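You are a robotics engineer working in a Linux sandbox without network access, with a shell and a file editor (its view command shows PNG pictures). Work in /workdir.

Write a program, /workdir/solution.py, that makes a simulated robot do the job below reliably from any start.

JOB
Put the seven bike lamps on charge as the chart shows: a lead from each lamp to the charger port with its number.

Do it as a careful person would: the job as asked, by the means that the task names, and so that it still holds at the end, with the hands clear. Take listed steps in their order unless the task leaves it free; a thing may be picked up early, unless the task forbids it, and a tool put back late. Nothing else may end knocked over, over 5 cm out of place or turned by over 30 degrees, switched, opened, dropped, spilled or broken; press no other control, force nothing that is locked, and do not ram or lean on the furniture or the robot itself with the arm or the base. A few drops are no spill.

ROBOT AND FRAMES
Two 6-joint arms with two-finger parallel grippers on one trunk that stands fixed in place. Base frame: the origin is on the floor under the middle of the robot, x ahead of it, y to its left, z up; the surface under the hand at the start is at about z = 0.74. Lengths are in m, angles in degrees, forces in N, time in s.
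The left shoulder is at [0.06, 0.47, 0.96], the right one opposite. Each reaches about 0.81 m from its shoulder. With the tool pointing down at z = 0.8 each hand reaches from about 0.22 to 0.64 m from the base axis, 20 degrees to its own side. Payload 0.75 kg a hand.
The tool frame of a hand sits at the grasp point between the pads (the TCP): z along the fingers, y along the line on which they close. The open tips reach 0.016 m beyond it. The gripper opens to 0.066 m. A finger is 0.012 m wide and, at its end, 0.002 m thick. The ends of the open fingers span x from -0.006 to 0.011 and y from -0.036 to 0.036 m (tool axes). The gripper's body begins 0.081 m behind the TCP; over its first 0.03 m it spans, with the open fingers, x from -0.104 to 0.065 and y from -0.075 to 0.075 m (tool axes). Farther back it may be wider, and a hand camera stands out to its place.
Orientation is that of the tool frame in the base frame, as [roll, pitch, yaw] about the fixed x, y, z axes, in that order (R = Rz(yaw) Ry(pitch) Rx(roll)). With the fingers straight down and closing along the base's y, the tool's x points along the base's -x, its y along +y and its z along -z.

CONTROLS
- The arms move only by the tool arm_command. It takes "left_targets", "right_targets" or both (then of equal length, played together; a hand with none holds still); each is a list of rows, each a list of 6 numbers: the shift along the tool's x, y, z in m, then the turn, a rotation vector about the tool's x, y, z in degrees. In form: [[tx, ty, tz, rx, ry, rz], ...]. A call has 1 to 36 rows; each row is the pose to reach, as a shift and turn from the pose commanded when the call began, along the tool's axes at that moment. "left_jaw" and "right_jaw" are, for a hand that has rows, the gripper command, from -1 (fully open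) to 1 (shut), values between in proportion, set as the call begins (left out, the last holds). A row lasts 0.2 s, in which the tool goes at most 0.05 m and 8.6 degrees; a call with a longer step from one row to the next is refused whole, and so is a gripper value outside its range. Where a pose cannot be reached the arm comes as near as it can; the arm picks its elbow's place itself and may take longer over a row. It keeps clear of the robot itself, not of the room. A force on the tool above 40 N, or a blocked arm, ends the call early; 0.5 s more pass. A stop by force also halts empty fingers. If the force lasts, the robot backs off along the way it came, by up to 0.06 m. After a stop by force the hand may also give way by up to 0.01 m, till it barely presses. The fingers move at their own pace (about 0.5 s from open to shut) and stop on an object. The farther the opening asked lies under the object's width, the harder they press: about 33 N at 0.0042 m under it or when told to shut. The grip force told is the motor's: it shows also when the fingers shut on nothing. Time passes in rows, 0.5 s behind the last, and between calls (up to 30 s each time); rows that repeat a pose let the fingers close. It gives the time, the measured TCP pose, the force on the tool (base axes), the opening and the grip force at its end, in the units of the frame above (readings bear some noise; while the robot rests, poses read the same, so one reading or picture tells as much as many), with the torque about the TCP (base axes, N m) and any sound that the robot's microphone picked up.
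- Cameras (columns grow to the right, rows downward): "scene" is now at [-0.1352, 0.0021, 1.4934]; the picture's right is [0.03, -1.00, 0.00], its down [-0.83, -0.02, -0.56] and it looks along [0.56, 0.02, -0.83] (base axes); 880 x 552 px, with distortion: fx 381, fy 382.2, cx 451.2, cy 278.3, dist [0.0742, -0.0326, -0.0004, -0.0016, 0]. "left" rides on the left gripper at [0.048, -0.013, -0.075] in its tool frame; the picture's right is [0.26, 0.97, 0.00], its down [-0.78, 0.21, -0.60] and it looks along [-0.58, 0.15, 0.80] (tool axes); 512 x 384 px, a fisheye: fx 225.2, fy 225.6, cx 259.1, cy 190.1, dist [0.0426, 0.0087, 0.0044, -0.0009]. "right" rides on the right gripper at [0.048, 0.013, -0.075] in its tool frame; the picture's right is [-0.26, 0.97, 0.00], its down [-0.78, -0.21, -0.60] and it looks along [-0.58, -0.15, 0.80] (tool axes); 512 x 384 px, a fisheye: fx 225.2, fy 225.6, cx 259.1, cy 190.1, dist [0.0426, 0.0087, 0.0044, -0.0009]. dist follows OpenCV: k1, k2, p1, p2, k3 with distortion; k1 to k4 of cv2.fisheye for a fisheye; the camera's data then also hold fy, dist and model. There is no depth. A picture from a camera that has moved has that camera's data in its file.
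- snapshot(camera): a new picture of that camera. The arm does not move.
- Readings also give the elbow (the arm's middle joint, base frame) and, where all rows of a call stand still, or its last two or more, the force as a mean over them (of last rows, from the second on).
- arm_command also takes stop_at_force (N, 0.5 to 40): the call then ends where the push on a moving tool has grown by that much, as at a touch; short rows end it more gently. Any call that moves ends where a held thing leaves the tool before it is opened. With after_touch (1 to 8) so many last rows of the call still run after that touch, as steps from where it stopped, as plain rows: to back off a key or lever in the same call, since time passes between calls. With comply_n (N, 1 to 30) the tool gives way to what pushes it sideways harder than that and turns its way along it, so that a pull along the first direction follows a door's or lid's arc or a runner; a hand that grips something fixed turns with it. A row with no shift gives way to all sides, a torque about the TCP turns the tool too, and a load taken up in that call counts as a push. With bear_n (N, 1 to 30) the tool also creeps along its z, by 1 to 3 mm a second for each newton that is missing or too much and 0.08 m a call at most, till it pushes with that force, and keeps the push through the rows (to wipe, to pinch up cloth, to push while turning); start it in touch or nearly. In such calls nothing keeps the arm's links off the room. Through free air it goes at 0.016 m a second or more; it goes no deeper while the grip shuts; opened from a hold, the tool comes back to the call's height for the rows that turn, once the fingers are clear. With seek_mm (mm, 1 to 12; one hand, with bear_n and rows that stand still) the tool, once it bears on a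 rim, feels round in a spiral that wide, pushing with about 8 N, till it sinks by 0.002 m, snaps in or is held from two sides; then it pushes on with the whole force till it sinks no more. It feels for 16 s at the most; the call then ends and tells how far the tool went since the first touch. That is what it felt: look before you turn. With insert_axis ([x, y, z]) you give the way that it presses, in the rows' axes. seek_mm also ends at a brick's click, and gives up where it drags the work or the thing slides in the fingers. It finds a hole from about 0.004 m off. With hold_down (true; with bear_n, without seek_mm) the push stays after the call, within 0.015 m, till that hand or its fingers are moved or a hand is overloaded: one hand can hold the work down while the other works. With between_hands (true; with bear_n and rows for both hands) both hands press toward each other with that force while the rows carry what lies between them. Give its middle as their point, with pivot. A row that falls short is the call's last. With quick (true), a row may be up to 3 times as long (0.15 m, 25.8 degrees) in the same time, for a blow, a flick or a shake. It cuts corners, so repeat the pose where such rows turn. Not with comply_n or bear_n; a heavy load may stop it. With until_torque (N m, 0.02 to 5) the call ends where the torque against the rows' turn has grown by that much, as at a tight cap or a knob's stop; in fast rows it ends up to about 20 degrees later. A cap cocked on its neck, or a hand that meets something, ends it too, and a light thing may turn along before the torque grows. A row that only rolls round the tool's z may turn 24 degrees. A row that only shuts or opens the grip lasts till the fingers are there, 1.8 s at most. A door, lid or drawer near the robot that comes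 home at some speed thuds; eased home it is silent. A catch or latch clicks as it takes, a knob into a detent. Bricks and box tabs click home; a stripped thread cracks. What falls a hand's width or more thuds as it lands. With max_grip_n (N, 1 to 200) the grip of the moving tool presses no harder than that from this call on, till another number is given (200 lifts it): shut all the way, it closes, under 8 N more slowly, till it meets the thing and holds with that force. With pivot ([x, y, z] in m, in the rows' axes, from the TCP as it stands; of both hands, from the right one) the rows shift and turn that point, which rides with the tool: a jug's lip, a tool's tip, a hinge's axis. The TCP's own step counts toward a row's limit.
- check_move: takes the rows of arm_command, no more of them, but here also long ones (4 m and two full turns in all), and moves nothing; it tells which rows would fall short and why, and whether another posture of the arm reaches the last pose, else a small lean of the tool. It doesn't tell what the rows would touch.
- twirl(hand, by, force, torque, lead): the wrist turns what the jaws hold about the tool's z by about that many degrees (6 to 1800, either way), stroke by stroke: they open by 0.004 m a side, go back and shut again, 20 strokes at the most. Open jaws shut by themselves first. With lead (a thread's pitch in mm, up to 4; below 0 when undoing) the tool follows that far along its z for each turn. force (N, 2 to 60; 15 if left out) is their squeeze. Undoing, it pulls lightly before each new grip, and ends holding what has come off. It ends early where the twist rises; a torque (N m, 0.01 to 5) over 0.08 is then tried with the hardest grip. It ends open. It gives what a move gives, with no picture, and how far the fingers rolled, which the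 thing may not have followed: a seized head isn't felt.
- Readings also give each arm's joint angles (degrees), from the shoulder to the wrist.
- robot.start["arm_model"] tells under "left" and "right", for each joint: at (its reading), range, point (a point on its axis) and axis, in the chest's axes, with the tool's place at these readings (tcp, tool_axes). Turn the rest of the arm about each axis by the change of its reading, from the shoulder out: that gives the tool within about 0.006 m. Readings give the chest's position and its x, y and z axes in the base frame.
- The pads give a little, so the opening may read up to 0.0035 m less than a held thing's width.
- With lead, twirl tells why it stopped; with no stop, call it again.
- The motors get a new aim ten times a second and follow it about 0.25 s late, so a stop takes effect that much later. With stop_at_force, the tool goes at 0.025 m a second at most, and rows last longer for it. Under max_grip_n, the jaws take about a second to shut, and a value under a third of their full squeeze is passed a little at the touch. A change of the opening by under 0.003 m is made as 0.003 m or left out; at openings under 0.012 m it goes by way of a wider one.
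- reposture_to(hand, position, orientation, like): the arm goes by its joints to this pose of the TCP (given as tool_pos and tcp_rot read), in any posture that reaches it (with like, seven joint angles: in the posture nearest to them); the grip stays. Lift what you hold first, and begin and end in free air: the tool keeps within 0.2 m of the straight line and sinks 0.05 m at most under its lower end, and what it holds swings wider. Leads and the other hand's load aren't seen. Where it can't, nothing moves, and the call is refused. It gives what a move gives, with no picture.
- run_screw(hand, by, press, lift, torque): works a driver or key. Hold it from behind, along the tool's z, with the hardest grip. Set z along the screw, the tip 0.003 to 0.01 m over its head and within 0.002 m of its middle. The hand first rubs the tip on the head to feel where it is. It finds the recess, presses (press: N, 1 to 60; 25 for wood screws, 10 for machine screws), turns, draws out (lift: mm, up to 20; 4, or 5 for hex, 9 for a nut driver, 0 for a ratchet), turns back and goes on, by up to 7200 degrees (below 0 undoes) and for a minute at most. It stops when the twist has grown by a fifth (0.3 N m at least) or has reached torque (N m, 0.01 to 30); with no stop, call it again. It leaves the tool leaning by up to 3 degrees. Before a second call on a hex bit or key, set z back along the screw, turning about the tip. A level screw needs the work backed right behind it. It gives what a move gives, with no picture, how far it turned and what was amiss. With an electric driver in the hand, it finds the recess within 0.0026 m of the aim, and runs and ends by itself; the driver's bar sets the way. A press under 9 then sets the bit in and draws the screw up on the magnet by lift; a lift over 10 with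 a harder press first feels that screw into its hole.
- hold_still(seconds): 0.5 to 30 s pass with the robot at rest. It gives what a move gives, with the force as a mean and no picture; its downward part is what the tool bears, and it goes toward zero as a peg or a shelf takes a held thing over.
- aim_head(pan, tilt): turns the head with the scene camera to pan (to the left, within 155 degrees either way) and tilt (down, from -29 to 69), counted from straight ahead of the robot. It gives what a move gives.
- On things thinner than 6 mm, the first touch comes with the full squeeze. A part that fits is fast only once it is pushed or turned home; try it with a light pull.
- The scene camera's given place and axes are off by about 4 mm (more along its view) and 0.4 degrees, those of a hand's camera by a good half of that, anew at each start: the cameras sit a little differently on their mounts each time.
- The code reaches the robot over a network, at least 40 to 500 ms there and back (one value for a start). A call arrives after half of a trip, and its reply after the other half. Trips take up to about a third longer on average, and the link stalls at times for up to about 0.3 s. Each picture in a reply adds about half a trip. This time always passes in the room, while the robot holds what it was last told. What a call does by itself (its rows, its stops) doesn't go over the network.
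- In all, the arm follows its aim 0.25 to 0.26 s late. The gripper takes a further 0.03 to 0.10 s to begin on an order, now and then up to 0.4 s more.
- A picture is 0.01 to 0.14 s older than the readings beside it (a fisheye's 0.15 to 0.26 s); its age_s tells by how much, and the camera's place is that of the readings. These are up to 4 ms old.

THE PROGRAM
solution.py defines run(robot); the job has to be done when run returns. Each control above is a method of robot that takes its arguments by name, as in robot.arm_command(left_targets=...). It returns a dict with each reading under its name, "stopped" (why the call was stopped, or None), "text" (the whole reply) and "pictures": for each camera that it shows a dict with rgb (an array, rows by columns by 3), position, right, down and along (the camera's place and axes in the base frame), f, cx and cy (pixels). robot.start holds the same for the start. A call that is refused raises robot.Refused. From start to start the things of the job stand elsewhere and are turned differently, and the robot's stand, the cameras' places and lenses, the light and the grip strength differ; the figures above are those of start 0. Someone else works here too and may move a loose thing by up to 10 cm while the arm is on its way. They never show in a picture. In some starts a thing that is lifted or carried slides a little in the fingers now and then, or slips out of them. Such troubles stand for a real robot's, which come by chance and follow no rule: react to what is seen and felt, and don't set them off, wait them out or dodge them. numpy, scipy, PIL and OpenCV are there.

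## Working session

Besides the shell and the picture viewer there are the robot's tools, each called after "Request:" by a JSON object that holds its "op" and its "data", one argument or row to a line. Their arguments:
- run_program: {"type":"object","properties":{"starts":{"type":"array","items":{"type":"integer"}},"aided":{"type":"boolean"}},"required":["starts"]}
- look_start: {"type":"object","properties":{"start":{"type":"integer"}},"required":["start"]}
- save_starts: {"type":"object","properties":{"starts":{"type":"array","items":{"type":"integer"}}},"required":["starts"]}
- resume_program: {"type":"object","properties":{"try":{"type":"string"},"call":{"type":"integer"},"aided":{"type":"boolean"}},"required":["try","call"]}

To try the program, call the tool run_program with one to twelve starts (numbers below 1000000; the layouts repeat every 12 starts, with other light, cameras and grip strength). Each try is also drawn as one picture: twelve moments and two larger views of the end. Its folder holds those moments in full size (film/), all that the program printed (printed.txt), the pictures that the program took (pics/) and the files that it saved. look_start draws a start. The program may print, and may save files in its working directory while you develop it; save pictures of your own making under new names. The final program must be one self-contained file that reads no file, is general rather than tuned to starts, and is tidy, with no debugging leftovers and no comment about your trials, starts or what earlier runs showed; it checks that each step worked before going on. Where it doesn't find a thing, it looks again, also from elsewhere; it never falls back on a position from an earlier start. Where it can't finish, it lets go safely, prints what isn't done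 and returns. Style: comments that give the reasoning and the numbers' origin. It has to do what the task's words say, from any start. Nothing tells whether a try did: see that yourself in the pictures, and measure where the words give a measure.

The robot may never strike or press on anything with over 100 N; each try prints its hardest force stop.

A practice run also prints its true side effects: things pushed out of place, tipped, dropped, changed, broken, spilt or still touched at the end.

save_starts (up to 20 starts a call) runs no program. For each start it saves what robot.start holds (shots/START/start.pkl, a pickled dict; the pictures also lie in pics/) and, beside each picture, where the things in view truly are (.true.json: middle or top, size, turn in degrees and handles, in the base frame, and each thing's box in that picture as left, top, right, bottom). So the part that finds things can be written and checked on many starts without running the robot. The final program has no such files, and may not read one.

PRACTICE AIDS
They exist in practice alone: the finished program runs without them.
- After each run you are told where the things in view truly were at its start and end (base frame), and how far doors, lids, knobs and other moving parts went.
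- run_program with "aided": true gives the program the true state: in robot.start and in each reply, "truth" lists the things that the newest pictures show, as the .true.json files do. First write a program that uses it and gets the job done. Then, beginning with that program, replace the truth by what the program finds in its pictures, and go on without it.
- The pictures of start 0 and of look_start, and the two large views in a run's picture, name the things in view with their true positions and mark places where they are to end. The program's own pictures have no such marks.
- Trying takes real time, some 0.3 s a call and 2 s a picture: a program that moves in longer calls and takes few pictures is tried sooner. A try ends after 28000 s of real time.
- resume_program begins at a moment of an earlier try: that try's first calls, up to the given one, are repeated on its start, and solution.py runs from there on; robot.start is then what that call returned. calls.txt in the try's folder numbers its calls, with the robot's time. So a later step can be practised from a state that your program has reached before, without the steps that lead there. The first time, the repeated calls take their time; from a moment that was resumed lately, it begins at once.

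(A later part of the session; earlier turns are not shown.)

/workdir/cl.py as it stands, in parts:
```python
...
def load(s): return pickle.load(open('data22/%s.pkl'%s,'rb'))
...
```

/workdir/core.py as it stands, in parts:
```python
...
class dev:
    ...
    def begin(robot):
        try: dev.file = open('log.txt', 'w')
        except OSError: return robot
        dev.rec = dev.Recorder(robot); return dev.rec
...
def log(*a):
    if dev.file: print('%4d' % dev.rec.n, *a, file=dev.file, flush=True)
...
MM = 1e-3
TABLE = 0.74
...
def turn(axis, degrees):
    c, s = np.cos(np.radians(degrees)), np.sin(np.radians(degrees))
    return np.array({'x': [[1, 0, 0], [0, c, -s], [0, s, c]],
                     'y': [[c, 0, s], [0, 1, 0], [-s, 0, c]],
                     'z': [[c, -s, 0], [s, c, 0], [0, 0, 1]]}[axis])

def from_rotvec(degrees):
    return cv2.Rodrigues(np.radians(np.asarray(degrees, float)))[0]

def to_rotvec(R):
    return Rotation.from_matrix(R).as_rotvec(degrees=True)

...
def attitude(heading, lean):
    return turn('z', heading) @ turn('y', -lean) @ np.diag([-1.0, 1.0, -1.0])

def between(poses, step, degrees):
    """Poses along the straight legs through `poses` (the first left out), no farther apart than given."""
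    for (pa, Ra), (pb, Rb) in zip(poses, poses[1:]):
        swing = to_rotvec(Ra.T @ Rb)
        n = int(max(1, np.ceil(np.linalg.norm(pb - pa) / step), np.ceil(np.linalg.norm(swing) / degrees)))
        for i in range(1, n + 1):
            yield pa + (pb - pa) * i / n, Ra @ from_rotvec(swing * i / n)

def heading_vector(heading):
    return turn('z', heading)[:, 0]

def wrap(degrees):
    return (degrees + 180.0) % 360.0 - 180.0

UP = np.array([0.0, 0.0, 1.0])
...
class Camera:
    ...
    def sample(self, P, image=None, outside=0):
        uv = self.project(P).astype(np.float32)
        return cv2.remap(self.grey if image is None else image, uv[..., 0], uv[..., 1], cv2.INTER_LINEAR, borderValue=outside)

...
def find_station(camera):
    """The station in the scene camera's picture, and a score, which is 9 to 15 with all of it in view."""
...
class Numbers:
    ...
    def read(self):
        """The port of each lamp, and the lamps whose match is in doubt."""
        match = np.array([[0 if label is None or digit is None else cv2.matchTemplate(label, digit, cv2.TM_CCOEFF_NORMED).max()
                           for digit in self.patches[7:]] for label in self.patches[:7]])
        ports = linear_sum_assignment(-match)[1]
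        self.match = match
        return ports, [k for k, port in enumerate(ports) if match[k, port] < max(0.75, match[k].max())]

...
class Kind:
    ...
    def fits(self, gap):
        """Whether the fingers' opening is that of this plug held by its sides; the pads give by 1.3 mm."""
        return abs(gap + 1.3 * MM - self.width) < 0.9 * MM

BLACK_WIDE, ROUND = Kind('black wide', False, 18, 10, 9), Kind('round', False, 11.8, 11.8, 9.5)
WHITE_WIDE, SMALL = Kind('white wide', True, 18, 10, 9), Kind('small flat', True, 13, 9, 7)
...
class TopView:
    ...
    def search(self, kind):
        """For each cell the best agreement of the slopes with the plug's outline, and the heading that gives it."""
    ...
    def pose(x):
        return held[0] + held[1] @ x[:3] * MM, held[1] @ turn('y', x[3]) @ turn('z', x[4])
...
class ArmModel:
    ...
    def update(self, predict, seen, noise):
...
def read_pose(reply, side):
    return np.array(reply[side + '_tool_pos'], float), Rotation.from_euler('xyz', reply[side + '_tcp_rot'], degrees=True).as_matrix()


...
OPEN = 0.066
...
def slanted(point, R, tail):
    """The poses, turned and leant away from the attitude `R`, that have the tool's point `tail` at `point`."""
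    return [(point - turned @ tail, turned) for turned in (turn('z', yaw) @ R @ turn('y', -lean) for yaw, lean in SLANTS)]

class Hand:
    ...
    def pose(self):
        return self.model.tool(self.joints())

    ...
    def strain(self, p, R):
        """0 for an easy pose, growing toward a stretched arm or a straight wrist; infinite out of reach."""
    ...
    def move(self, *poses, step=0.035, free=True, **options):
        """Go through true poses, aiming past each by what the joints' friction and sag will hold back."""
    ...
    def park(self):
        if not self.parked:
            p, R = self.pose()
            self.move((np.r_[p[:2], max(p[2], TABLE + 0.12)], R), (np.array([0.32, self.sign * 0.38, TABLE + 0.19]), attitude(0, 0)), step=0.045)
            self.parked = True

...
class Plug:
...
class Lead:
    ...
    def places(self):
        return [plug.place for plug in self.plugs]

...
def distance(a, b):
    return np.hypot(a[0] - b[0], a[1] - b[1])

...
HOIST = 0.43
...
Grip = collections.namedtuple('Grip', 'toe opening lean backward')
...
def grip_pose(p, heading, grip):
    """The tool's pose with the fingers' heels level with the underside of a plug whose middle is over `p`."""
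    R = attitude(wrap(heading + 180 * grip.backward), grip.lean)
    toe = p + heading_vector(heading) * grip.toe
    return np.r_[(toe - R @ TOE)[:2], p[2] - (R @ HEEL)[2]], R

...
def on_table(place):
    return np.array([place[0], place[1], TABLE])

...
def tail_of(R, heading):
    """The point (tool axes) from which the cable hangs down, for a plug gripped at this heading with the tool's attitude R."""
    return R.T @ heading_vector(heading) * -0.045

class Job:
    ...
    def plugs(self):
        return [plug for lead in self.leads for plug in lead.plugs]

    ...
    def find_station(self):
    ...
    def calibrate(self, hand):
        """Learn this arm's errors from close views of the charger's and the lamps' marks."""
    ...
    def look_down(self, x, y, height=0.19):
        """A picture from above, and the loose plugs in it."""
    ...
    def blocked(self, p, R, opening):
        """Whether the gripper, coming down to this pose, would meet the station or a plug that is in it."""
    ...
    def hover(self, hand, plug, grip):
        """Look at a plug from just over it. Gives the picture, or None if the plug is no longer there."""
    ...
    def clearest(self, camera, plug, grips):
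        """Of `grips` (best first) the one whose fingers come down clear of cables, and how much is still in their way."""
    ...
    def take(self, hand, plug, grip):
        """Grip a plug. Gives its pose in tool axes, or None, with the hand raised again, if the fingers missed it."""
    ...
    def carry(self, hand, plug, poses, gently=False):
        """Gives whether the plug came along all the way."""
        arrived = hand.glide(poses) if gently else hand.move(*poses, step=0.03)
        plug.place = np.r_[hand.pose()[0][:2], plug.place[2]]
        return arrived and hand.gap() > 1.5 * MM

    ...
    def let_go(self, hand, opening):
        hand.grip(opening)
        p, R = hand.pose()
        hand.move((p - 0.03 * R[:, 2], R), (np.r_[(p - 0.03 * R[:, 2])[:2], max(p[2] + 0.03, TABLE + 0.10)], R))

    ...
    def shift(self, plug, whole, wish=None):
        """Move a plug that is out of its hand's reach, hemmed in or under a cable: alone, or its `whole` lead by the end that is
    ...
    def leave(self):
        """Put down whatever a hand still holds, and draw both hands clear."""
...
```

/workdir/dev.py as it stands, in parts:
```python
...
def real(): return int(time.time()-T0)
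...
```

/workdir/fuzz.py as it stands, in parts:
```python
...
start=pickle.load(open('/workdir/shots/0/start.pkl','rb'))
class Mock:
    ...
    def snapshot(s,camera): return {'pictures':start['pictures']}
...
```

```bash
cd /workdir && cat src/4_plugs.py
```

```text
# ---------------------------------------------------------------- plugs
def block(length, width, height, radius):
    a = np.radians([0, 30, 60, 90])
    octant = np.array([[np.cos(u) * np.cos(v), np.sin(u) * np.cos(v), np.sin(v)] for v in a[:3] for u in a] + [[0, 0, 1]])
    signs = np.array(list(itertools.product((1, -1), repeat=3)))
    return (signs[:, None] * (np.array([length, width, height]) / 2 - radius + radius * octant)).reshape(-1, 3) * MM

def drum(*rings):
    a = np.radians(np.arange(0, 360, 15))
    return np.vstack([np.c_[np.full(len(a), x), d / 2 * np.cos(a), d / 2 * np.sin(a)] for x, d in rings]) * MM

BODY = 26 * MM

class Kind:
    def __init__(self, name, white, width, height, tongue):
        self.name, self.white = name, white
        self.width, self.height, self.tongue = width * MM, height * MM, tongue * MM
        self.wall = (2 if width == height else height / 2 - 1) * MM
        self.tip = np.array([BODY / 2 + self.tongue, 0, 0])
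        body = drum((-13, width - 1), (-12.5, width), (12.5, width), (13, width - 1)) if width == height else block(26.4, width, height, 1.7)
        self.nose = block(2 * tongue, width * 0.67, 4.5, 0.5) + [BODY / 2, 0, 0]
        self.solids = [body, drum((-13, 7.6), (-23, 5.6)), drum((-23, 3.6), (-29, 3.6))]
        self.on_edge = Kind(name, white, height, width, tongue) if width > height else None

    def fits(self, gap):
        """Whether the fingers' opening is that of this plug held by its sides; the pads give by 1.3 mm."""
        return abs(gap + 1.3 * MM - self.width) < 0.9 * MM

BLACK_WIDE, ROUND = Kind('black wide', False, 18, 10, 9), Kind('round', False, 11.8, 11.8, 9.5)
WHITE_WIDE, SMALL = Kind('white wide', True, 18, 10, 9), Kind('small flat', True, 13, 9, 7)
KINDS = (BLACK_WIDE, ROUND, WHITE_WIDE, SMALL)
MATE = {BLACK_WIDE: ROUND, ROUND: BLACK_WIDE, WHITE_WIDE: SMALL, SMALL: WHITE_WIDE}

def lying(kind, place):
    return np.array([place[0], place[1], TABLE + kind.height / 2]), turn('z', place[2])

def faintness(camera, white, ground):
    """The step in brightness under which an edge counts for little: a shadow's slope, or noise."""
    return np.clip(0.4 * (camera.brightest - ground), 3, 0.09 * ground + 3) if white else 0.18 * ground + 2

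def fit_plug(camera, kind, pose, guess, spread, rounds=7):
    """Pose numbers of a plug, and how well the picture bears its outline out (0 to 1)."""
    def outline(p, R):
        points, normals, _ = silhouette(camera, kind.solids, p, R)
        return points, normals, camera.sample((p + points @ R.T)[None], camera.clear)[0] + 1e-4
    return fit_outline(camera, camera.shade[kind.white], outline, pose, guess, spread, rounds, faint=functools.partial(faintness, camera, kind.white))

def fit_lying(camera, kind, place, spread=(3 * MM, 3 * MM, 9), rounds=7):
    return fit_plug(camera, kind, functools.partial(lying, kind), place, spread, rounds)

def resting(kind, x):
    """The pose of a plug that its cable props up or has rolled over, from [x, y, heading, pitch, roll]."""
    R = turn('z', x[2]) @ turn('y', x[3]) @ turn('x', x[4])
    return np.array([x[0], x[1], TABLE - min((solid @ R[2]).min() for solid in (kind.solids[0], kind.nose))]), R

def fit_resting(camera, kind, place):
    starts = itertools.product((0, 18), (0, 45, 90, -45) if kind.on_edge else (0,))
    return max((fit_plug(camera, kind, functools.partial(resting, kind), [*place, *tilt], (2.5 * MM, 2.5 * MM, 6, 8, 15), 10) for tilt in starts), key=lambda fit: fit[1])

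def table_level(camera, image, p, R):
    """The table's brightness round a plug, with the black cables that cross there left out."""
    around = p + np.array([(30 * np.cos(a), 24 * np.sin(a), -5) for a in np.arange(0, 6.2, 0.2)]) * MM @ R.T
    ring = np.r_[camera.sample(around[None], image)[camera.sample(around[None], camera.clear) > 0.5], 1]
    return np.percentile(ring[ring >= 0.7 * np.percentile(ring, 85)], 60)

def surface(camera, kind, place):
    """What a plug's surface adds to the credit of its outline: bare table between two cables has that outline too."""
    (p, R), level, half = lying(kind, place), np.abs(camera.shade[kind.white]), kind.width / 2 - 2.5 * MM
    table = table_level(camera, level, p, R)
    body = camera.sample(p + np.array([[(x * MM, y, 0) for y in np.linspace(-half, half, 5)] for x in range(-10, 11, 2)]) @ R.T, level)
    tail = np.median(camera.sample(p + np.outer(np.arange(-27, -13, 2) * MM, R[:, 0])[None], level))
    if kind.white:
        body, tail = (np.array([np.percentile(body, 25), tail]) - table) / faintness(camera, True, table)
        return -np.clip(0.35 * (1.6 - body), 0, 0.5) - np.clip(0.2 * (0.8 - tail), 0, 0.15)
    uneven = np.abs(np.diff(body, axis=0)).mean() / table
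    return np.clip(0.11 - 6.8 * uneven, -0.2, 0.06) - 0.5 * np.clip(min(np.median(body), tail) / table - 0.6, 0, 1)

def credit(camera, kind, place):
    """How sure it is that such a plug lies there (0 to 1)."""
    p, R = lying(kind, place)
    def look(local, image):
        return camera.sample((p + np.array(local, float) * MM @ R.T)[None], image)[0]
    rgb, table = np.median(look([(x, 0, 3) for x in range(-10, 11, 4)], camera.rgb), axis=0), table_level(camera, camera.grey, p, R)
    hidden = look([(x, y, 0) for x in (-29, 0, 22) for y in (-7, 7)], camera.clear).min() < 0.5
    if hidden or np.ptp(rgb) > 0.25 * rgb.max() + 12 or (rgb.mean() > table + 2) != kind.white:
        return 0.0
    points, normals, solid = silhouette(camera, kind.solids, p, R)
    uv, shade = camera.project(p + points @ R.T), camera.shade[kind.white]
    def level(at):
        return cv2.remap(shade, at[None].astype(np.float32), None, cv2.INTER_LINEAR)[0]
    nose = np.diff(camera.project(p + np.outer([0, kind.tongue + 2 * MM], R[:, 0])), axis=0)[0]
    facing, body, left = normals @ nose / np.linalg.norm(nose), solid == 0, points[:, 1] > 0
    inner, outer = np.minimum(level(uv - 0.4 * normals), level(uv - 1.2 * normals)), level(uv + 1.2 * normals)
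    outer = np.where(facing > 0.7, np.maximum(outer, level(uv + nose)), outer)
    edge = (outer - inner) / np.hypot(outer - inner, faintness(camera, kind.white, table))
    sides = body & (np.abs(facing) < 0.7)
    means = np.array([edge[part].mean() for part in (body & (facing > 0.7), body & (facing < -0.7), sides & left, sides & ~left, ~body) if part.sum() > 1])
    slant = np.linalg.norm((p - camera.p)[:2]) / (camera.p[2] - p[2])
    return 0.65 * means.mean() + 0.35 * means.min() - 0.3 * max(slant - 0.75, 0) + surface(camera, kind, place)

class TopView:
    """A hand's picture laid flat at the plugs' mid-height, on a grid in the base's x and y."""
    STEP, MARGIN, TILE = 1.4 * MM, 23, 50

    def __init__(self, camera, station):
        self.camera, span = camera, 1.1 * (camera.p[2] - TABLE)
        run = np.arange(-span - 0.11, span + 0.11, self.STEP)
        X, Y = np.meshgrid(camera.p[0] + run, camera.p[1] + run, indexing='ij')
        self.points = np.stack([X, Y, np.full_like(X, TABLE + 5 * MM)], -1)
        self.clear = camera.sample(self.points, camera.clear) > 0.99
        self.seen = (cv2.erode(self.clear.astype(np.uint8), np.ones((15, 15))) > 0) \
            & (np.hypot(X - camera.p[0], Y - camera.p[1]) < span) & (station.local(self.points)[..., 0] < 0) & (X > 0.19)

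    def slopes(self, white):
        level = cv2.GaussianBlur(self.camera.sample(self.points, self.camera.shade[white]), (0, 0), 0.6)
        slope = np.stack(np.gradient(level), -1) * 2.2 * self.clear[..., None]
        return slope / np.hypot(np.linalg.norm(slope, axis=2), faintness(self.camera, white, cv2.blur(np.abs(level), (41, 41))))[..., None]

    def search(self, kind):
        """For each cell the best agreement of the slopes with the plug's outline, and the heading that gives it."""
        best, heading = np.zeros(self.seen.shape, np.float32), np.zeros(self.seen.shape)
        slopes, m, tile = self.slopes(kind.white), self.MARGIN, self.TILE
        from_above = types.SimpleNamespace(project=lambda P: P[:, :2] / MM)
        points, normals, solid = (column[::2] for column in silhouette(from_above, kind.solids, np.zeros(3), np.eye(3)))
        wall = np.where(solid == 0, kind.wall, 0)[:, None]
        compass = np.array([heading_vector(10 * k)[:2] for k in range(36)], np.float32)
        facing = (normals @ compass.T).argmax(1)
        rows, columns = np.nonzero(self.seen)
        for i, j in itertools.product(range(rows.min(), rows.max(), tile), range(columns.min(), columns.max(), tile)):
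            box = np.s_[i:i + tile, j:j + tile]
            if not self.seen[box].any():
                continue
            ray = self.points[i + tile // 2, j + tile // 2] - self.camera.p
            slant = -ray[:2] / ray[2]
            along = np.tensordot(compass, slopes[i - m:i + tile + m, j - m:j + tile + m], (1, 2))
            windows = np.lib.stride_tricks.sliding_window_view(along, (tile, tile), (1, 2))
            scores = []
            for k in range(36):
                out = (facing + k) % 36
                at = points[:, :2] @ turn('z', 10 * k)[:2, :2].T + np.sign(compass[out] @ slant)[:, None] * wall * slant
                scores.append(windows[(out, *np.round(at / self.STEP + m).astype(int).T)].mean(0))
            best[box], heading[box] = np.max(scores, 0), 10 * np.argmax(scores, 0)
        return best * self.seen, heading

Sighting = collections.namedtuple('Sighting', 'kind place credit')

def sighting(camera, kind, place, on_edge=False):
    """A plug fitted near `place`. One on its edge is rare and gets less credit."""
    shape = kind.on_edge if on_edge else kind
    place, _ = fit_lying(camera, shape, place, (1.3 * MM, 1.3 * MM, 4), 4)
    return Sighting(kind, np.r_[place[:2], wrap(place[2])], credit(camera, shape, place) - 0.08 * on_edge)

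def find_plugs(camera, station):
    """The plugs that lie on the table in a hand's picture, each read as both kinds of its colour."""
    top, found = TopView(camera, station), []
    for kind in KINDS if top.seen.any() else ():
        best, heading = top.search(kind)
        for i, j in np.argwhere((best > 0.4) & (best == cv2.dilate(best, np.ones((11, 11))))):
            place = [*top.points[i, j, :2], heading[i, j]]
            if credit(camera, kind, place) > 0.15:
                found.append(sighting(camera, kind, place))
    found += [sighting(camera, MATE[one.kind], one.place) for one in distinct(found) if one.credit > 0.5]
    return [one for one in found if one.credit > 0.5]

def gather(found):
    """Sightings grouped by the thing that they are of, the best first. Half a wide plug passes for a narrow one, so width counts."""
    things = []
    for one in sorted(found, key=lambda one: -one.credit - 8 * one.kind.width):
        thing = next((thing for thing in things if np.linalg.norm(one.place[:2] - thing[0].place[:2]) < 11 * MM), None)
        if thing:
            thing.append(one)
        else:
            things.append([one])
    return things

def distinct(found):
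    return [thing[0] for thing in gather(found)]

def fit_held(camera, kind, held, spread):
    """`camera` and the plug's pose `held` are in tool axes. Spread: along, across, up (mm), pitch, yaw."""
    def pose(x):
        return held[0] + held[1] @ x[:3] * MM, held[1] @ turn('y', x[3]) @ turn('z', x[4])
    x, match = fit_plug(camera, kind, pose, np.zeros(5), spread, 10)
    log('   held', kind.name, 'match %.2f' % match, x)  #DEV
    return pose(x), match

def clutter(camera, own=0):
    """1 on the pixels of cables and plugs, but for those in the mask `own`. They have sharp edges, which shadows lack."""
    level = -camera.shade[True]
    fine, broad = (np.hypot(*np.gradient(cv2.GaussianBlur(level, (0, 0), blur))) for blur in (0.7, 2.5))
    edges = (fine - broad > 3 + 0.015 * level) * cv2.erode(camera.clear, np.ones((5, 5))) * (1 - own)
    return cv2.morphologyEx(edges.astype(np.float32), cv2.MORPH_CLOSE, np.ones((7, 7)))
```

```bash
cd /workdir && cat > yaw23.py <<'EOF'
import sys,glob,re,numpy as np, dev as D
from core import *
num=r'(-?[\d.]+(?:e-?\d+)?)'
def vec(s): return np.array([float(x) for x in re.findall(num,s)])
def eff(R,lean,back=False):
    P=R@attitude(0,lean).T@turn('z',180*back)
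    t=-P[:,0]; ax=np.cross(t,-UP); ang=np.degrees(np.arctan2(np.linalg.norm(ax),t@-UP))
    r=from_rotvec(ax/np.linalg.norm(ax)*ang)@-P[:,1]
    return wrap(np.degrees(np.arctan2(r[1],r[0]))+90), np.degrees(np.arcsin(t[2]))
lines={(l[:3],int(l[4:8])):l.strip() for l in open('/tmp/l.txt')}
for d in sorted(glob.glob('runs/023_*')):
    L=open(d+'/log.txt').read().split('\n'); rec=D.load(d)
    for i,l in enumerate(L):
        if 'HOIST' in l and l.endswith('True'):
            n=int(l[:4]); k=i
            while ' hover ' not in L[k] and 'regrip' not in L[k]: k-=1
            if 'regrip' in L[k]: continue
            side=L[k].split()[2]; lean=float(re.search(r'lean=(\d+)',L[k])[1])
            g=[m for m in L[k:i] if ' take ' in m][0].split()[-1]
            p,R=read_pose(rec[n+2][2],side)
            print('%s gap %s yaw %4.0f tailup %3.0f z %.3f'%(lines[(d[-3:],n)][:24],g,*eff(R,lean),p[2]),lines[(d[-3:],n)][24:])
    del rec
EOF
python yaw23.py > /tmp/y.txt; grep "white wide l" /tmp/y.txt | grep "to (... *-\?[0-9]\{1,2\} "; echo; grep -v "white wide l" /tmp/y.txt; grep -h "ready? white" runs/023_*/log.txt | grep " 5[0-9][0-9]\.[0-9]\? *," | cut -c1-120;  grep "white wide l" /tmp/y.txt | grep -v "to (... *-\?[0-9]\{1,2\} "
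```

```text
114  395 white wide l 0  gap 17.0 yaw  -48 tailup -59 z 1.203 from (435  536  -15) to (399    0   0)  | HELD (   3    1   -8) | other (  20 -105  -27)
115  388 white wide l 0  gap 16.9 yaw  -35 tailup -61 z 1.209 from (434  525  -11) to (392   12   0)  | HELD (  -1    7   -8) | other (  15  -92  -13)
116  380 white wide l 0  gap 17.0 yaw  -47 tailup -60 z 1.210 from (439  535  -10) to (398    0   0)  | HELD (   5    5  -12) | other (  12  -44   -8)
117  383 white wide l 0  gap 16.8 yaw  -46 tailup -60 z 1.206 from (444  524   -9) to (402   12   0)  | HELD (   8    6  -11) | other (  17  -53  -11)
118  366 white wide l 0  gap 16.8 yaw  -45 tailup -61 z 1.208 from (440  539   -5) to (400   12   0)  | HELD (  10  -10   -1) | other (  25  -58  -49)
119  382 white wide l 0  gap 16.8 yaw  -47 tailup -61 z 1.206 from (438  523   -9) to (398  -12   0)  | HELD (  -1    9  -17) | other (   6  -41  -12)
120  387 white wide l 0  gap 16.9 yaw  -47 tailup -57 z 1.203 from (433  539   -6) to (394   12   0)  | HELD (   7    6  -27) | other (  34   58   29)
120  402 white wide l 0  gap 16.9 yaw  -43 tailup -57 z 1.206 from (401   18  -24) to (394    0   0)  | HELD (   2    6  -12) | other (  -0  -37   -7)
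121  399 white wide l 0  gap 16.8 yaw  -47 tailup -61 z 1.207 from (439  535   -9) to (399   12   0)  | HELD (   5    4   51) | other (   9 -189  -58)
122  457 white wide l 0  gap 16.8 yaw  -45 tailup -61 z 1.205 from (442  525   -6) to (400    0   0)  | HELD (   4    9  -13) | other (  12  -43  -11)
123  450 white wide l 0  gap 16.9 yaw  -43 tailup -63 z 1.214 from (440  512    8) to (411    0   0)  | HELD (   4    5  -12) | other (  23  -54  -17)
124  441 white wide l 0  gap 17.0 yaw  -49 tailup -60 z 1.204 from (442  535  -14) to (402   12   0)  | HELD (   4    7  -19) | other (   8  -36  -10)
125  535 white wide l 0  gap 16.9 yaw  -47 tailup -60 z 1.206 from (440  544   -6) to (397   12   0)  | HELD (   4    1  -17) | other (  13  -51  -13)

114  205 black wide r 0  gap 17.0 yaw   11 tailup -45 z 1.195 from (480 -159  -10) to (399   36   0)  | other (  11  -65  -17)
114  330 white wide r 0  gap 4.4 yaw   -7 tailup -44 z 1.190 from (372 -194  -18) to (399  -12   0)  | other (  35  -88   -2)
114  479 white wide r 0  gap 17.0 yaw   -8 tailup -44 z 1.192 from (437 -208  -19) to (399  -12   0)  | HELD (  -4   -0  -20) | other (  13  -96   19)
114  503 small flat r 0  gap 11.8 yaw   19 tailup -57 z 1.201 from (414 -108    8) to (419  -36   0)  | other ( -14   26  -38) | HELD (  -3   -8   20)
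114  518 white wide r 0  gap 19.2 yaw    3 tailup -22 z 1.185 from (405  -11  -36) to (439 -132   0)  | HELD (  -1    5   -9)
114  547 white wide r 0  gap 8.9 yaw   -1 tailup -33 z 1.188 from (457 -111   -4) to (399  -12   0)  | HELD (  -8  -14   -0)
114  576 white wide r 0  gap 8.9 yaw   14 tailup -34 z 1.190 from (389  -30   -5) to (419  -12   0)  | HELD (  -1    5   -9) | other ( -21  -61    2)
115   55 black wide l 0  gap 16.8 yaw  -20 tailup -60 z 1.208 from (374  135   30) to (412   60   0)  | other (  18   23  -10)
115  223 black wide r 0  gap 16.9 yaw   15 tailup -45 z 1.194 from (388 -154  -38) to (392   24   0)  | HELD (   4   -1   -8) | other (   2  -60  -18)
116   55 black wide l 0  gap 17.0 yaw   20 tailup  -1 z 1.170 from (498  347    7) to (398  420  35)  | HELD (   2    1    0) | other (  -4  -60    1)
116  212 black wide r 0  gap 16.7 yaw    6 tailup -58 z 1.202 from (456 -138  -12) to (398   36   0)  | other (  10  -64  -12)
117  206 black wide r 0  gap 16.8 yaw    5 tailup -59 z 1.203 from (453 -145   10) to (402   48   0)  | other (  14  -60  -10)
118  203 black wide r 0  gap 16.8 yaw   19 tailup -60 z 1.209 from (426 -145    3) to (400   72  35)  | HELD (   3   -4   12) | other (  15  -72   -8)
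119  198 black wide r 0  gap 16.8 yaw   10 tailup -47 z 1.197 from (460 -158   -7) to (398   24   0)  | other (  14  -59   -7)
120  108 black wide l 0  gap 16.9 yaw   19 tailup  -7 z 1.176 from (395  327   75) to (394  372   0)
120  219 black wide r 0  gap 16.9 yaw   15 tailup -49 z 1.205 from (472 -158   31) to (394   36   0)  | HELD (   8    2   -8) | other (  20  -58   -3)
121  215 black wide r 0  gap 17.0 yaw   16 tailup -53 z 1.216 from (437 -131   31) to (399   36   0)  | other (   3  -68  -12)
121  426 small flat r 0  gap 11.8 yaw   23 tailup -64 z 1.216 from (405 -177  -57) to (399  -24   0)  | other (   0  -70   41) | HELD (  -2    7  -15)
121  444 small flat l 0  gap 7.8 yaw  -22 tailup -49 z 1.206 from (394  -16  -15) to (399  -36   0)  | other (  -8  -61   38)
121  470 small flat r 0  gap 7.8 yaw   21 tailup -64 z 1.223 from (398  -38    9) to (419  -36   0)  | other ( -26  -69   30) | HELD (   2   11   20)
121  487 white wide r 0  gap 9.0 yaw   35 tailup -40 z 1.213 from (392 -101   35) to (399   36  35)  | HELD (   2  -23    8) | other ( -44 -200   94)
121  520 white wide r 0  gap 9.0 yaw    8 tailup -52 z 1.213 from (398   16   12) to (419    0   0)  | HELD (   4   20  -14)
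121  549 white wide r 0  gap 9.0 yaw   12 tailup -53 z 1.213 from (419   19  -11) to (419    0   0)  | HELD (   1  -24   28) | other (  -4  -82  167)
121  566 white wide r 0  gap 16.8 yaw   12 tailup -28 z 1.198 from (419  -23   28) to (439 -168   0)  | HELD ( -12    6   18) | other ( -16  -37  142)
121  581 white wide r 0  gap 18.6 yaw   10 tailup -53 z 1.218 from (429 -163   16) to (399    0   0)  | HELD (  -9   -0   13) | other (  -8  -90  -74)
121  608 small flat r 0  gap 3.8 yaw  -12 tailup -41 z 1.207 from (387  -94  -70) to (439 -252   0)
122  222 black wide r 0  gap 16.8 yaw   14 tailup -51 z 1.214 from (446 -154   28) to (400   24   0)  | other (   8  -62   -8)
122  341 white wide r 0  gap 16.8 yaw    0 tailup -15 z 1.184 from (449 -170    1) to (440 -216   0)  | other ( -18  -35    0)
123   38 small flat l 0  gap 11.8 yaw    9 tailup -14 z 1.179 from (401  196   20) to (451  468   0)  | other ( -11   45    8)
123   61 black wide l 0  gap 16.8 yaw    1 tailup -15 z 1.181 from (507  315    1) to (451  408   0)  | other ( -15  -58  -11)
123  232 black wide r 0  gap 16.8 yaw   11 tailup -48 z 1.204 from (416 -147   24) to (411   24   0)  | HELD (   0   -4   -8) | other (  -0  -63  -17)
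124   57 black wide l 0  gap 17.0 yaw   29 tailup -12 z 1.179 from (404  347   58) to (402  420   0)  | HELD (   1   -3  -10) | other ( -11  -58   -7)
124   99 black wide l 0  gap 8.9 yaw  -36 tailup -36 z 1.194 from (420  137  -79) to (442  144   0)  | HELD (  -5  -28   -2) | other ( -15  -56  -36)
124  229 black wide r 0  gap 16.7 yaw   20 tailup -49 z 1.204 from (477 -127    8) to (402   36   0)  | other (   7  -62  -11)
125   54 white wide r 0  gap 16.9 yaw   18 tailup -25 z 1.189 from (466   47    5) to (437  -36   0)  | HELD (   5  -12   23) | other (   6   13   37) | other (  39   -6   12)
125   81 black wide r 0  gap 16.7 yaw   10 tailup -48 z 1.203 from (461   37   19) to (397   36   0)  | other (  13  -93   -7) | HELD (   1   -4   -3)
125  243 round      r 0  gap 10.4 yaw   36 tailup -60 z 1.206 from (397  -91  -20) to (417   12   0)  | other ( -12   25   -7) | other (  34  -51   22)
125  311 white wide r 0  gap 16.7 yaw   11 tailup -36 z 1.195 from (451  -39   19) to (437  -48   0)  | HELD (  -3    2   10) | other ( -30  139   37)
125  330 black wide r 0  gap 16.9 yaw   12 tailup -49 z 1.205 from (483 -150   -6) to (397   36   0)  | other (   7  -99  -18)
125  414 white wide r 0  gap 16.7 yaw    6 tailup -37 z 1.194 from (430  -44   11) to (437  -96   0)  | HELD (  -2    4   20) | other ( -12  -54  -28)
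 387 ready? white wide [array([435.2, 536.2, -13.2]), array([417.5, 452.5, -32. ])] False True False
 380 ready? white wide [array([433. , 525.4, -10.9]), array([413.7, 449.3, -28.5])] False True False
 372 ready? white wide [array([438.5, 535.1,  -9.4]), array([431.6, 462.5, -19.8])] False True False
 375 ready? white wide [array([443.9, 523.9,  -8.6]), array([430.7, 449.8, -20.6])] False True False
 358 ready? white wide [array([440.4, 538.1,  -6.9]), array([435.1, 512.9,   3.2])] False True False
 374 ready? white wide [array([437.6, 522.7,  -8.6]), array([433.8, 450.4, -22. ])] False True False
 379 ready? white wide [array([435.4, 538.7,  -7. ]), array([427.6, 501.8,   0.4])] False True False
 391 ready? white wide [array([438. , 534.7,  -8.3]), array([429.6, 464.9, -19.8])] False True False
 449 ready? white wide [array([441.5, 524.3,  -7.5]), array([438.5, 495.7,   3.3])] False True False
 442 ready? white wide [array([441. , 512.3,   9.1]), array([453.6, 462.2,   7.4])] False True False
 433 ready? white wide [array([441.9, 536.1, -12. ]), array([440.9, 468.9, -18.8])] False True False
 527 ready? white wide [array([440. , 543.6,  -2.9]), array([436.1, 522.8,  10.6])] False True False
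114   48 white wide l 0  gap 17.0 yaw  -10 tailup -11 z 1.175 from (483  304  -25) to (439  540   0)  | HELD (  -4   -3  -18) | other ( -20  -88  -32)
115   38 white wide l 0  gap 16.9 yaw  -13 tailup -15 z 1.179 from (475  265  -31) to (432  528   0)  | HELD (   1   -2  -12) | other ( -19  -81  -31)
116   38 white wide l 0  gap 16.7 yaw    0 tailup -12 z 1.174 from (448  245    3) to (438  540   0)  | HELD (   0   -4  -11) | other (  -6  -79  -20)
117   38 white wide l 0  gap 16.8 yaw    6 tailup -11 z 1.176 from (496  230   11) to (442  528   0)  | other ( -12  -79  -21)
118   50 white wide l 0  gap 16.8 yaw   -8 tailup -12 z 1.178 from (466  242  -21) to (440  540   0)
119   38 white wide l 0  gap 16.8 yaw  -11 tailup -13 z 1.178 from (499  225  -30) to (438  528   0)  | HELD (  -1   -3  -10) | other (  -4  -77  -20)
120   38 white wide l 0  gap 16.9 yaw   -3 tailup -11 z 1.180 from (410  222    2) to (434  540   0)  | other (  -8  -40    2)
121   48 white wide l 0  gap 17.0 yaw   -5 tailup -11 z 1.173 from (474  263  -19) to (439  540   0)  | HELD (  -2   -4  -12) | other (  -9  -76  -20)
122   48 white wide l 0  gap 16.8 yaw   -3 tailup -12 z 1.178 from (438  235  -13) to (440  528   0)  | HELD (   1   -4  -10) | other (  -3  -33    8)
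124   38 white wide l 0  gap 16.7 yaw    3 tailup -12 z 1.174 from (401  266    4) to (442  540   0)  | HELD (   1   -5  -20) | other (   0  -74  -20)
125   38 white wide l 0  gap 16.9 yaw    6 tailup -12 z 1.174 from (438  239   12) to (437  540   0)
```

```bash
cd /workdir && cat > exp_hoist.py <<'EOF'

# ======== experiment: hoists of one white lead on the bare table, with the truth logged
import json, random
SLANTS = np.array(list(itertools.product(range(-75, 76, 15), range(0, 61, 12))))

def way(hand, legs, R_to, tail, yaw):
    p, R = hand.pose()
    points, ends = [p + R @ tail], [0]
    for leg in legs:
        points += [point for point, _ in between([(point, R) for point in points[-1:] + leg], 0.06, 360)]
        ends.append(len(points) - 1)
    swing = to_rotvec(R.T @ R_to)
    jumps = 0.3 * (((SLANTS[:, None] - SLANTS[None]) / [15, 12]) ** 2).sum(2)
    plain = np.abs(SLANTS).sum(1).argmin()
    cost, ways = np.where(np.arange(len(SLANTS)) == plain, 0, np.inf), [[] for _ in SLANTS]
    for k in range(1, len(points)):
        Rk = R @ from_rotvec(swing * min(k / ends[-2], 1))
        poses = slanted(points[k], Rk, tail)
        wish = (k >= ends[-2] and points[k][2] > TABLE + 0.24) * ((SLANTS[:, 0] - yaw) / 8) ** 2
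        before = (cost + jumps).argmin(1)
        cost = (cost + jumps).min(1) + [hand.strain(*pose) for pose in poses] + np.abs(SLANTS).sum(1) / 200 + wish
        ways = [ways[i] + [(pose, tuple(s))] for i, pose, s in zip(before, poses, SLANTS)]
    if not np.isfinite(cost[plain]): return None, None
    w = ways[plain]
    return [[x[0] for x in w[a:b]] for a, b in zip(ends, ends[1:])], [[int(v) for v in x[1]] for x in w[ends[-2] - 1:]]

def w1(things):
    out = {}
    for a, b in zip([{'name': ''}] + things, things):
        if b['name'] == 'small flat plug': out['small'] = b
        if b['name'] == 'wide flat plug' and a['name'] == 'white charging lead': out['wide'], out['lead'] = b, a
    return out

class Spy:
    def __init__(s, robot): s.r, s.start, s.Refused, s.truth = robot, robot.start, robot.Refused, {}
    def __getattr__(s, name):
        def call(**k):
            r = getattr(s.r, name)(**k)
            if name == 'snapshot':
                t = r.get('truth'); s.all = t['things'] if isinstance(t, dict) else t
                s.truth = w1(s.all or [])
            return r
        return call

def note(what, **k):
    log('DATA', json.dumps(dict(what=what, **k), default=lambda o: np.round(o, 4).tolist()))

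def run(robot):
    robot = Spy(dev.begin(robot)); rnd = random.Random(N)
    job = Job(robot); hand = job.hands[0]
    job.find_station(); job.calibrate(hand)
    hand.park(); robot.snapshot(camera='scene'); T = robot.all; log(str(T)[:300])
    def plug_from(kind, t): return Plug(kind, np.array([*t['centre'][:2], wrap(t['yaw'] + 90)]))
    t0 = robot.start['truth']; T = t0['things'] if isinstance(t0, dict) else t0
    b = max((t for t in T if t['name'] == 'wide flat plug' and t is not w1(T).get('wide')), key=lambda t: t['centre'][1])
    r = max((t for t in T if t['name'] == 'round plug'), key=lambda t: t['centre'][1])
    W = w1(T); lead = Lead(plug_from(WHITE_WIDE, W['wide']), plug_from(SMALL, W['small'])); B = Lead(plug_from(BLACK_WIDE, b), plug_from(ROUND, r))
    job.leads = [lead, B]

    def hoist(plug, grip, place, side, yaw, roll=0, heap=False, shots=1, far=False, back=0.13):
        (p, R), (to, R_to) = hand.pose(), grip_pose(on_table(place), place[2], grip)
        if roll:
            Q = turn('x', -roll); to, R_to = on_table(place) + Q @ (to - on_table(place)) + 0.012 * UP, Q @ R_to
        tail = tail_of(R, plug.place[2]); over = np.array([place[0] + 0.025, place[1] + 0.0625 * side, TABLE + HOIST])
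        job.carry(hand, plug, [(p + 0.012 * UP - 0.02 * heading_vector(plug.place[2]), R)])
        top = np.array([np.clip(p[0] - 0.05, 0.29, 0.40), p[1], over[2]]); end = to + R_to @ tail
        down = [np.array([over[0] - back, (over[1] + end[1]) / 2, TABLE + 0.18]), end + [-0.03, 0, 0.07], end + 0.02 * UP]
        if heap: over[0] -= 0.06; down = [np.array([over[0] + 0.03, over[1], TABLE + 0.18]), end + 0.02 * UP]
        legs, slants = way(hand, [[top], [over], down], R_to, tail, yaw)
        if legs is None:
            note('noway'); job.carry(hand, plug, [(to + 0.05 * UP, R_to)])
        else:
            for k, leg in enumerate(legs):
                if k == 2:
                    for _ in range(shots):
                        t = robot.snapshot(camera='scene')['time']; at, A = hand.pose()
                        note('hang', t=t, tail=at + A @ tail, truth=robot.truth)
                job.carry(hand, plug, leg, gently=True)
        hand.move((to + MM * UP, R_to), step=0.006, free=False)
        job.let_go(hand, min(max(hand.gap(), plug.kind.height) + 8 * MM, OPEN))
        plug.place = place; plug.partner.place = place + [0.01, 0.05 * side, 0]
        return slants

    def grab(plug):
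        options = [(hand.strain(*grip_pose(on_table(plug.place), plug.place[2], g)) + ((g.lean - 18) / 12) ** 2, g) for g in (Grip(5 * MM, plug.kind.width + 9 * MM, lean, False) for lean in (10, 18, 26))
                   if not job.blocked(*grip_pose(on_table(plug.place), plug.place[2], g), g.opening)]
        cost, grip = min(options, default=(np.inf, None))
        if np.isinf(cost): return None
        camera = job.hover(hand, plug, grip)
        if camera is None: return None
        grip, _ = job.clearest(camera, plug, [grip._replace(toe=toe * MM, opening=plug.kind.width + more * MM) for toe in (5, 11, -1) for more in (14, 9, 5)])
        return grip if job.take(hand, plug, grip) is not None else None

    def observe():
        x, y = np.mean(lead.places(), 0)[:2]
        robot.snapshot(camera='scene'); truth = dict(robot.truth)
        for name, plug in zip(('wide', 'small'), lead.plugs):
            if name in truth: plug.place = np.r_[truth[name]['centre'][:2], plug.place[2]]
        x, y = np.mean(lead.places(), 0)[:2]
        camera, found = job.look_down(np.clip(x - 0.03, 0.3, 0.44), y); truth.update(robot.truth); seen = {}
        for name, plug in zip(('wide', 'small'), lead.plugs):
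            if name in truth:
                c = truth[name]['centre']; near = [one for one in found if distance(one.place, c) < 0.012]
                if near: plug.place = max(near, key=lambda one: one.credit).place; seen[name] = plug.place
        note('lies', truth=truth, seen=seen)
        return truth, seen

    try:
        for plug in B.plugs:
            grip = grab(plug)
            if grip:
                hoist(plug, grip, np.array([0.42, 0.12, 0]), -1, 0); break
        for trial in range(40):
            if dev.real() > 3100: break
            truth, seen = observe()
            names = [n for n in rnd.sample(['wide', 'small'], 2) if n in seen]
            def rolled(n): return truth[n]['foot_top_z'][1] - truth[n]['foot_top_z'][0] > truth[n]['size'][1] + 0.0025
            if rnd.random() < 0.6: names.sort(key=lambda n: not rolled(n))
            grip = None
            for name in names:
                plug = lead.plugs[name == 'small']; grip = grab(plug)
                if grip: break
            if not grip:
                job.robot.snapshot(camera='scene'); note('stuck')
                for plug in lead.plugs: plug.adrift = 0.1
                with contextlib.suppress(GiveUp): job.shift(lead.plugs[trial % 2], True, 0.42)
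                continue
            gap, kind = hand.gap(), plug.kind
            state = 'flat' if kind.fits(gap) else 'edge' if kind.on_edge.fits(gap) else 'diag'
            flipped = abs(wrap(truth[name]['yaw'] + 90 - plug.place[2])) > 90
            natural = (1 if name == 'small' else -1) * (-1 if flipped else 1)
            roll, heap = 0, False
            if state == 'edge':
                roll = rnd.choice((45, -45)); side = -1 if roll > 0 else 1; favour = rnd.choice((0, 0, 45))
            else:
                side = natural if rnd.random() < 0.68 or trial == 0 else -natural
                favour = rnd.choice((-45, 0, 0, 45, 45, 75)); heap = trial > 0 and rnd.random() < 0.1
            place = np.array([0.41, 0.42 - 0.025 * side, 0])
            slants = hoist(plug, grip, place, side, -side * favour, roll, heap, 7 if trial < 2 else 1)
            note('lay', name=name, gap=gap, state=state, flipped=bool(flipped), natural=natural, side=side, favour=favour, roll=roll, heap=heap, place=place, slants=slants)
        observe()
    except Exception:
        import traceback; log(traceback.format_exc()); print(traceback.format_exc()[-900:])
    job.leave()
EOF
cat core.py exp_hoist.py > solution.py; python -c "import solution"; sed -n 1,200p fuzz.py | head -120
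```

```text
"""Kinematic mock robot + random perception, to shake coding errors out of the control flow."""
import sys, time, pickle, importlib.util, collections; sys.path.insert(0,'/workdir')
import numpy as np, dev
from scipy.spatial.transform import Rotation
spec=importlib.util.spec_from_file_location('sol',sys.argv[3] if len(sys.argv)>3 else '/workdir/solution.py'); m=importlib.util.module_from_spec(spec); spec.loader.exec_module(m)
start=pickle.load(open('/workdir/shots/0/start.pkl','rb'))
class Mock:
    Refused=dev.Refused
    def __init__(s,rng,bad):
        s.start=start; s.rng=rng; s.bad=bad; s.r={k:v for k,v in start.items() if k!='pictures'}; s.r['time']=0; s.pose={h:m.read_pose(start,h) for h in ('left','right')}; s.kind=None; s.n=0
    def arm_command(s,**k):
        h='left' if 'left_targets' in k else 'right'; rows=np.array(k[h+'_targets']); assert 1<=len(rows)<=36 and np.isfinite(rows).all()
        prev=np.zeros(6)
        for row in rows:
            assert np.linalg.norm(row[:3]-prev[:3])<=0.05 and np.linalg.norm(m.to_rotvec(m.from_rotvec(prev[3:]).T@m.from_rotvec(row[3:])))<=8.6; prev=row
        p,R=s.pose[h]; p,R=p+R@rows[-1,:3],R@m.from_rotvec(rows[-1,3:]); r=dict(s.r); r.pop('heard',None); r['stopped']=None; s.n+=1
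        if h+'_jaw' in k:
            j=k[h+'_jaw']; assert -1<=j<=1; g=(1-j)/2*0.066
            if g==0: g=s.kind.width-0.0012 if s.rng.random()>s.bad*.5 else s.rng.choice([0,0.0024,s.kind.height-0.0012,0.0105,s.kind.width+0.001,0.025])
            r[h+'_finger_gap']=g
        elif 0<r[h+'_finger_gap']<0.0175 and s.rng.random()<s.bad*.03: r[h+'_finger_gap']=0; r['stopped']='slip'
        if 'bear_n' in k and 'seek_mm' not in k:
            if s.rng.random()>s.bad: p=p+[0.006,-0.0015*(1 if h=='left' else -1),0]
        elif 'seek_mm' in k:
            if s.rng.random()>s.bad*.5: p=p+[0.008,-0.002*(1 if h=='left' else -1),0]; r['stopped']='sank'
            if s.rng.random()>s.bad*1.5: r['heard']='snap'; r['stopped']='sank'
        elif 'stop_at_force' in k: r['stopped']='force'; p,R=s.pose[h]
        elif sys._getframe(4).f_code.co_name=='press' and sys._getframe(4).f_locals['direction'][0]>=0 and len(rows)>8:
            p,R=s.pose[h]; p=p+[0.004,0,0]; r['stopped']='blocked'
            if s.rng.random()>s.bad*1.8: r['heard']='snap'
        r['text']='out of reach row 1' if s.rng.random()<s.bad*.02 else ''
        s.pose[h]=p,R; r[h+'_tool_pos']=p.tolist(); r[h+'_tcp_rot']=Rotation.from_matrix(R).as_euler('xyz',degrees=True).tolist(); r['time']+=0.2*len(rows)+.7; s.r=r
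        return r
    def snapshot(s,camera): return {'pictures':start['pictures']}
    def aim_head(s,**k): return s.r
RAW=m.Camera(start['pictures']['left'])
def trial(seed):
    rng=np.random.default_rng(seed); bad=[0,0.2,0.5][seed%3]; robot=Mock(rng,bad)
    def look(s,station,skip=(),least=1):
        p,R=s.pose(); s.marks=list(range(10)); return RAW.placed(p+R@s.model.mount_p,R@s.model.mount_R)
    m.Hand.look=look
    J=m.Job
    def survey(s):
        s.ports=np.array([1,0,3,2,5,6,4]); s.leads=[]
        for w,y in zip((0,1,0,0,1,0,1),(.35,.24,.14,.04,-.06,-.15,-.27)):
            x,h=rng.uniform(.39,.49),rng.uniform(-35,35)
            a,b=m.Plug(m.WHITE_WIDE if w else m.BLACK_WIDE,np.array([x,y,h])),m.Plug(m.SMALL if w else m.ROUND,np.array([x,y-.04,h])); s.leads.append(m.Lead(a,b))
    def find_station(s): s.station=m.Station(.52,.01,0); s.numbers=m.Numbers(s.station)
    def locate(s,plug,everywhere=False):
        s.heed_pops(); robot.kind=plug.kind; s.from_above(min(plug.place[0],.46),plug.place[1],.19)
        for plug in [q for q in (plug,plug.partner) if q.adrift and not q.seated]: plug.place=plug.place+rng.normal(size=3)*[.01,.02,20+80*bad]; plug.place[0]=min(plug.place[0],.49); plug.place[2]=m.wrap(plug.place[2]); plug.adrift=0
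        return rng.random()>bad*.05
    J.look_down=lambda s,x,y,h=.19: s.from_above(x,y,h)
    J.survey,J.find_station,J.locate=survey,find_station,locate
    def fit_plug(camera,kind,pose,guess,spread,rounds=7): robot.kind=kind; return np.array(guess,float),0.9 if rng.random()>bad*.3 else 0.3
    m.fit_plug=fit_plug; m.clutter=lambda c,own=0:np.zeros_like(c.grey)
    if hasattr(m,'dev'): m.dev.begin=lambda r:r
    if len(sys.argv)>4: m.log=lambda *a: print(*a) if str(a[0])[:4] in ('HOIS','read','NORE','GIVE','plan','ROOM','== c','-- s','spot','SETB','REST','NUDG') else None
    m.run(robot); print('seed',seed,'bad',bad,'calls',robot.n,'sim %.0f'%robot.r['time'])
for seed in range(int(sys.argv[1]),int(sys.argv[2])):
    t=time.time(); trial(seed); print('  cpu %.0f'%(time.time()-t))
```

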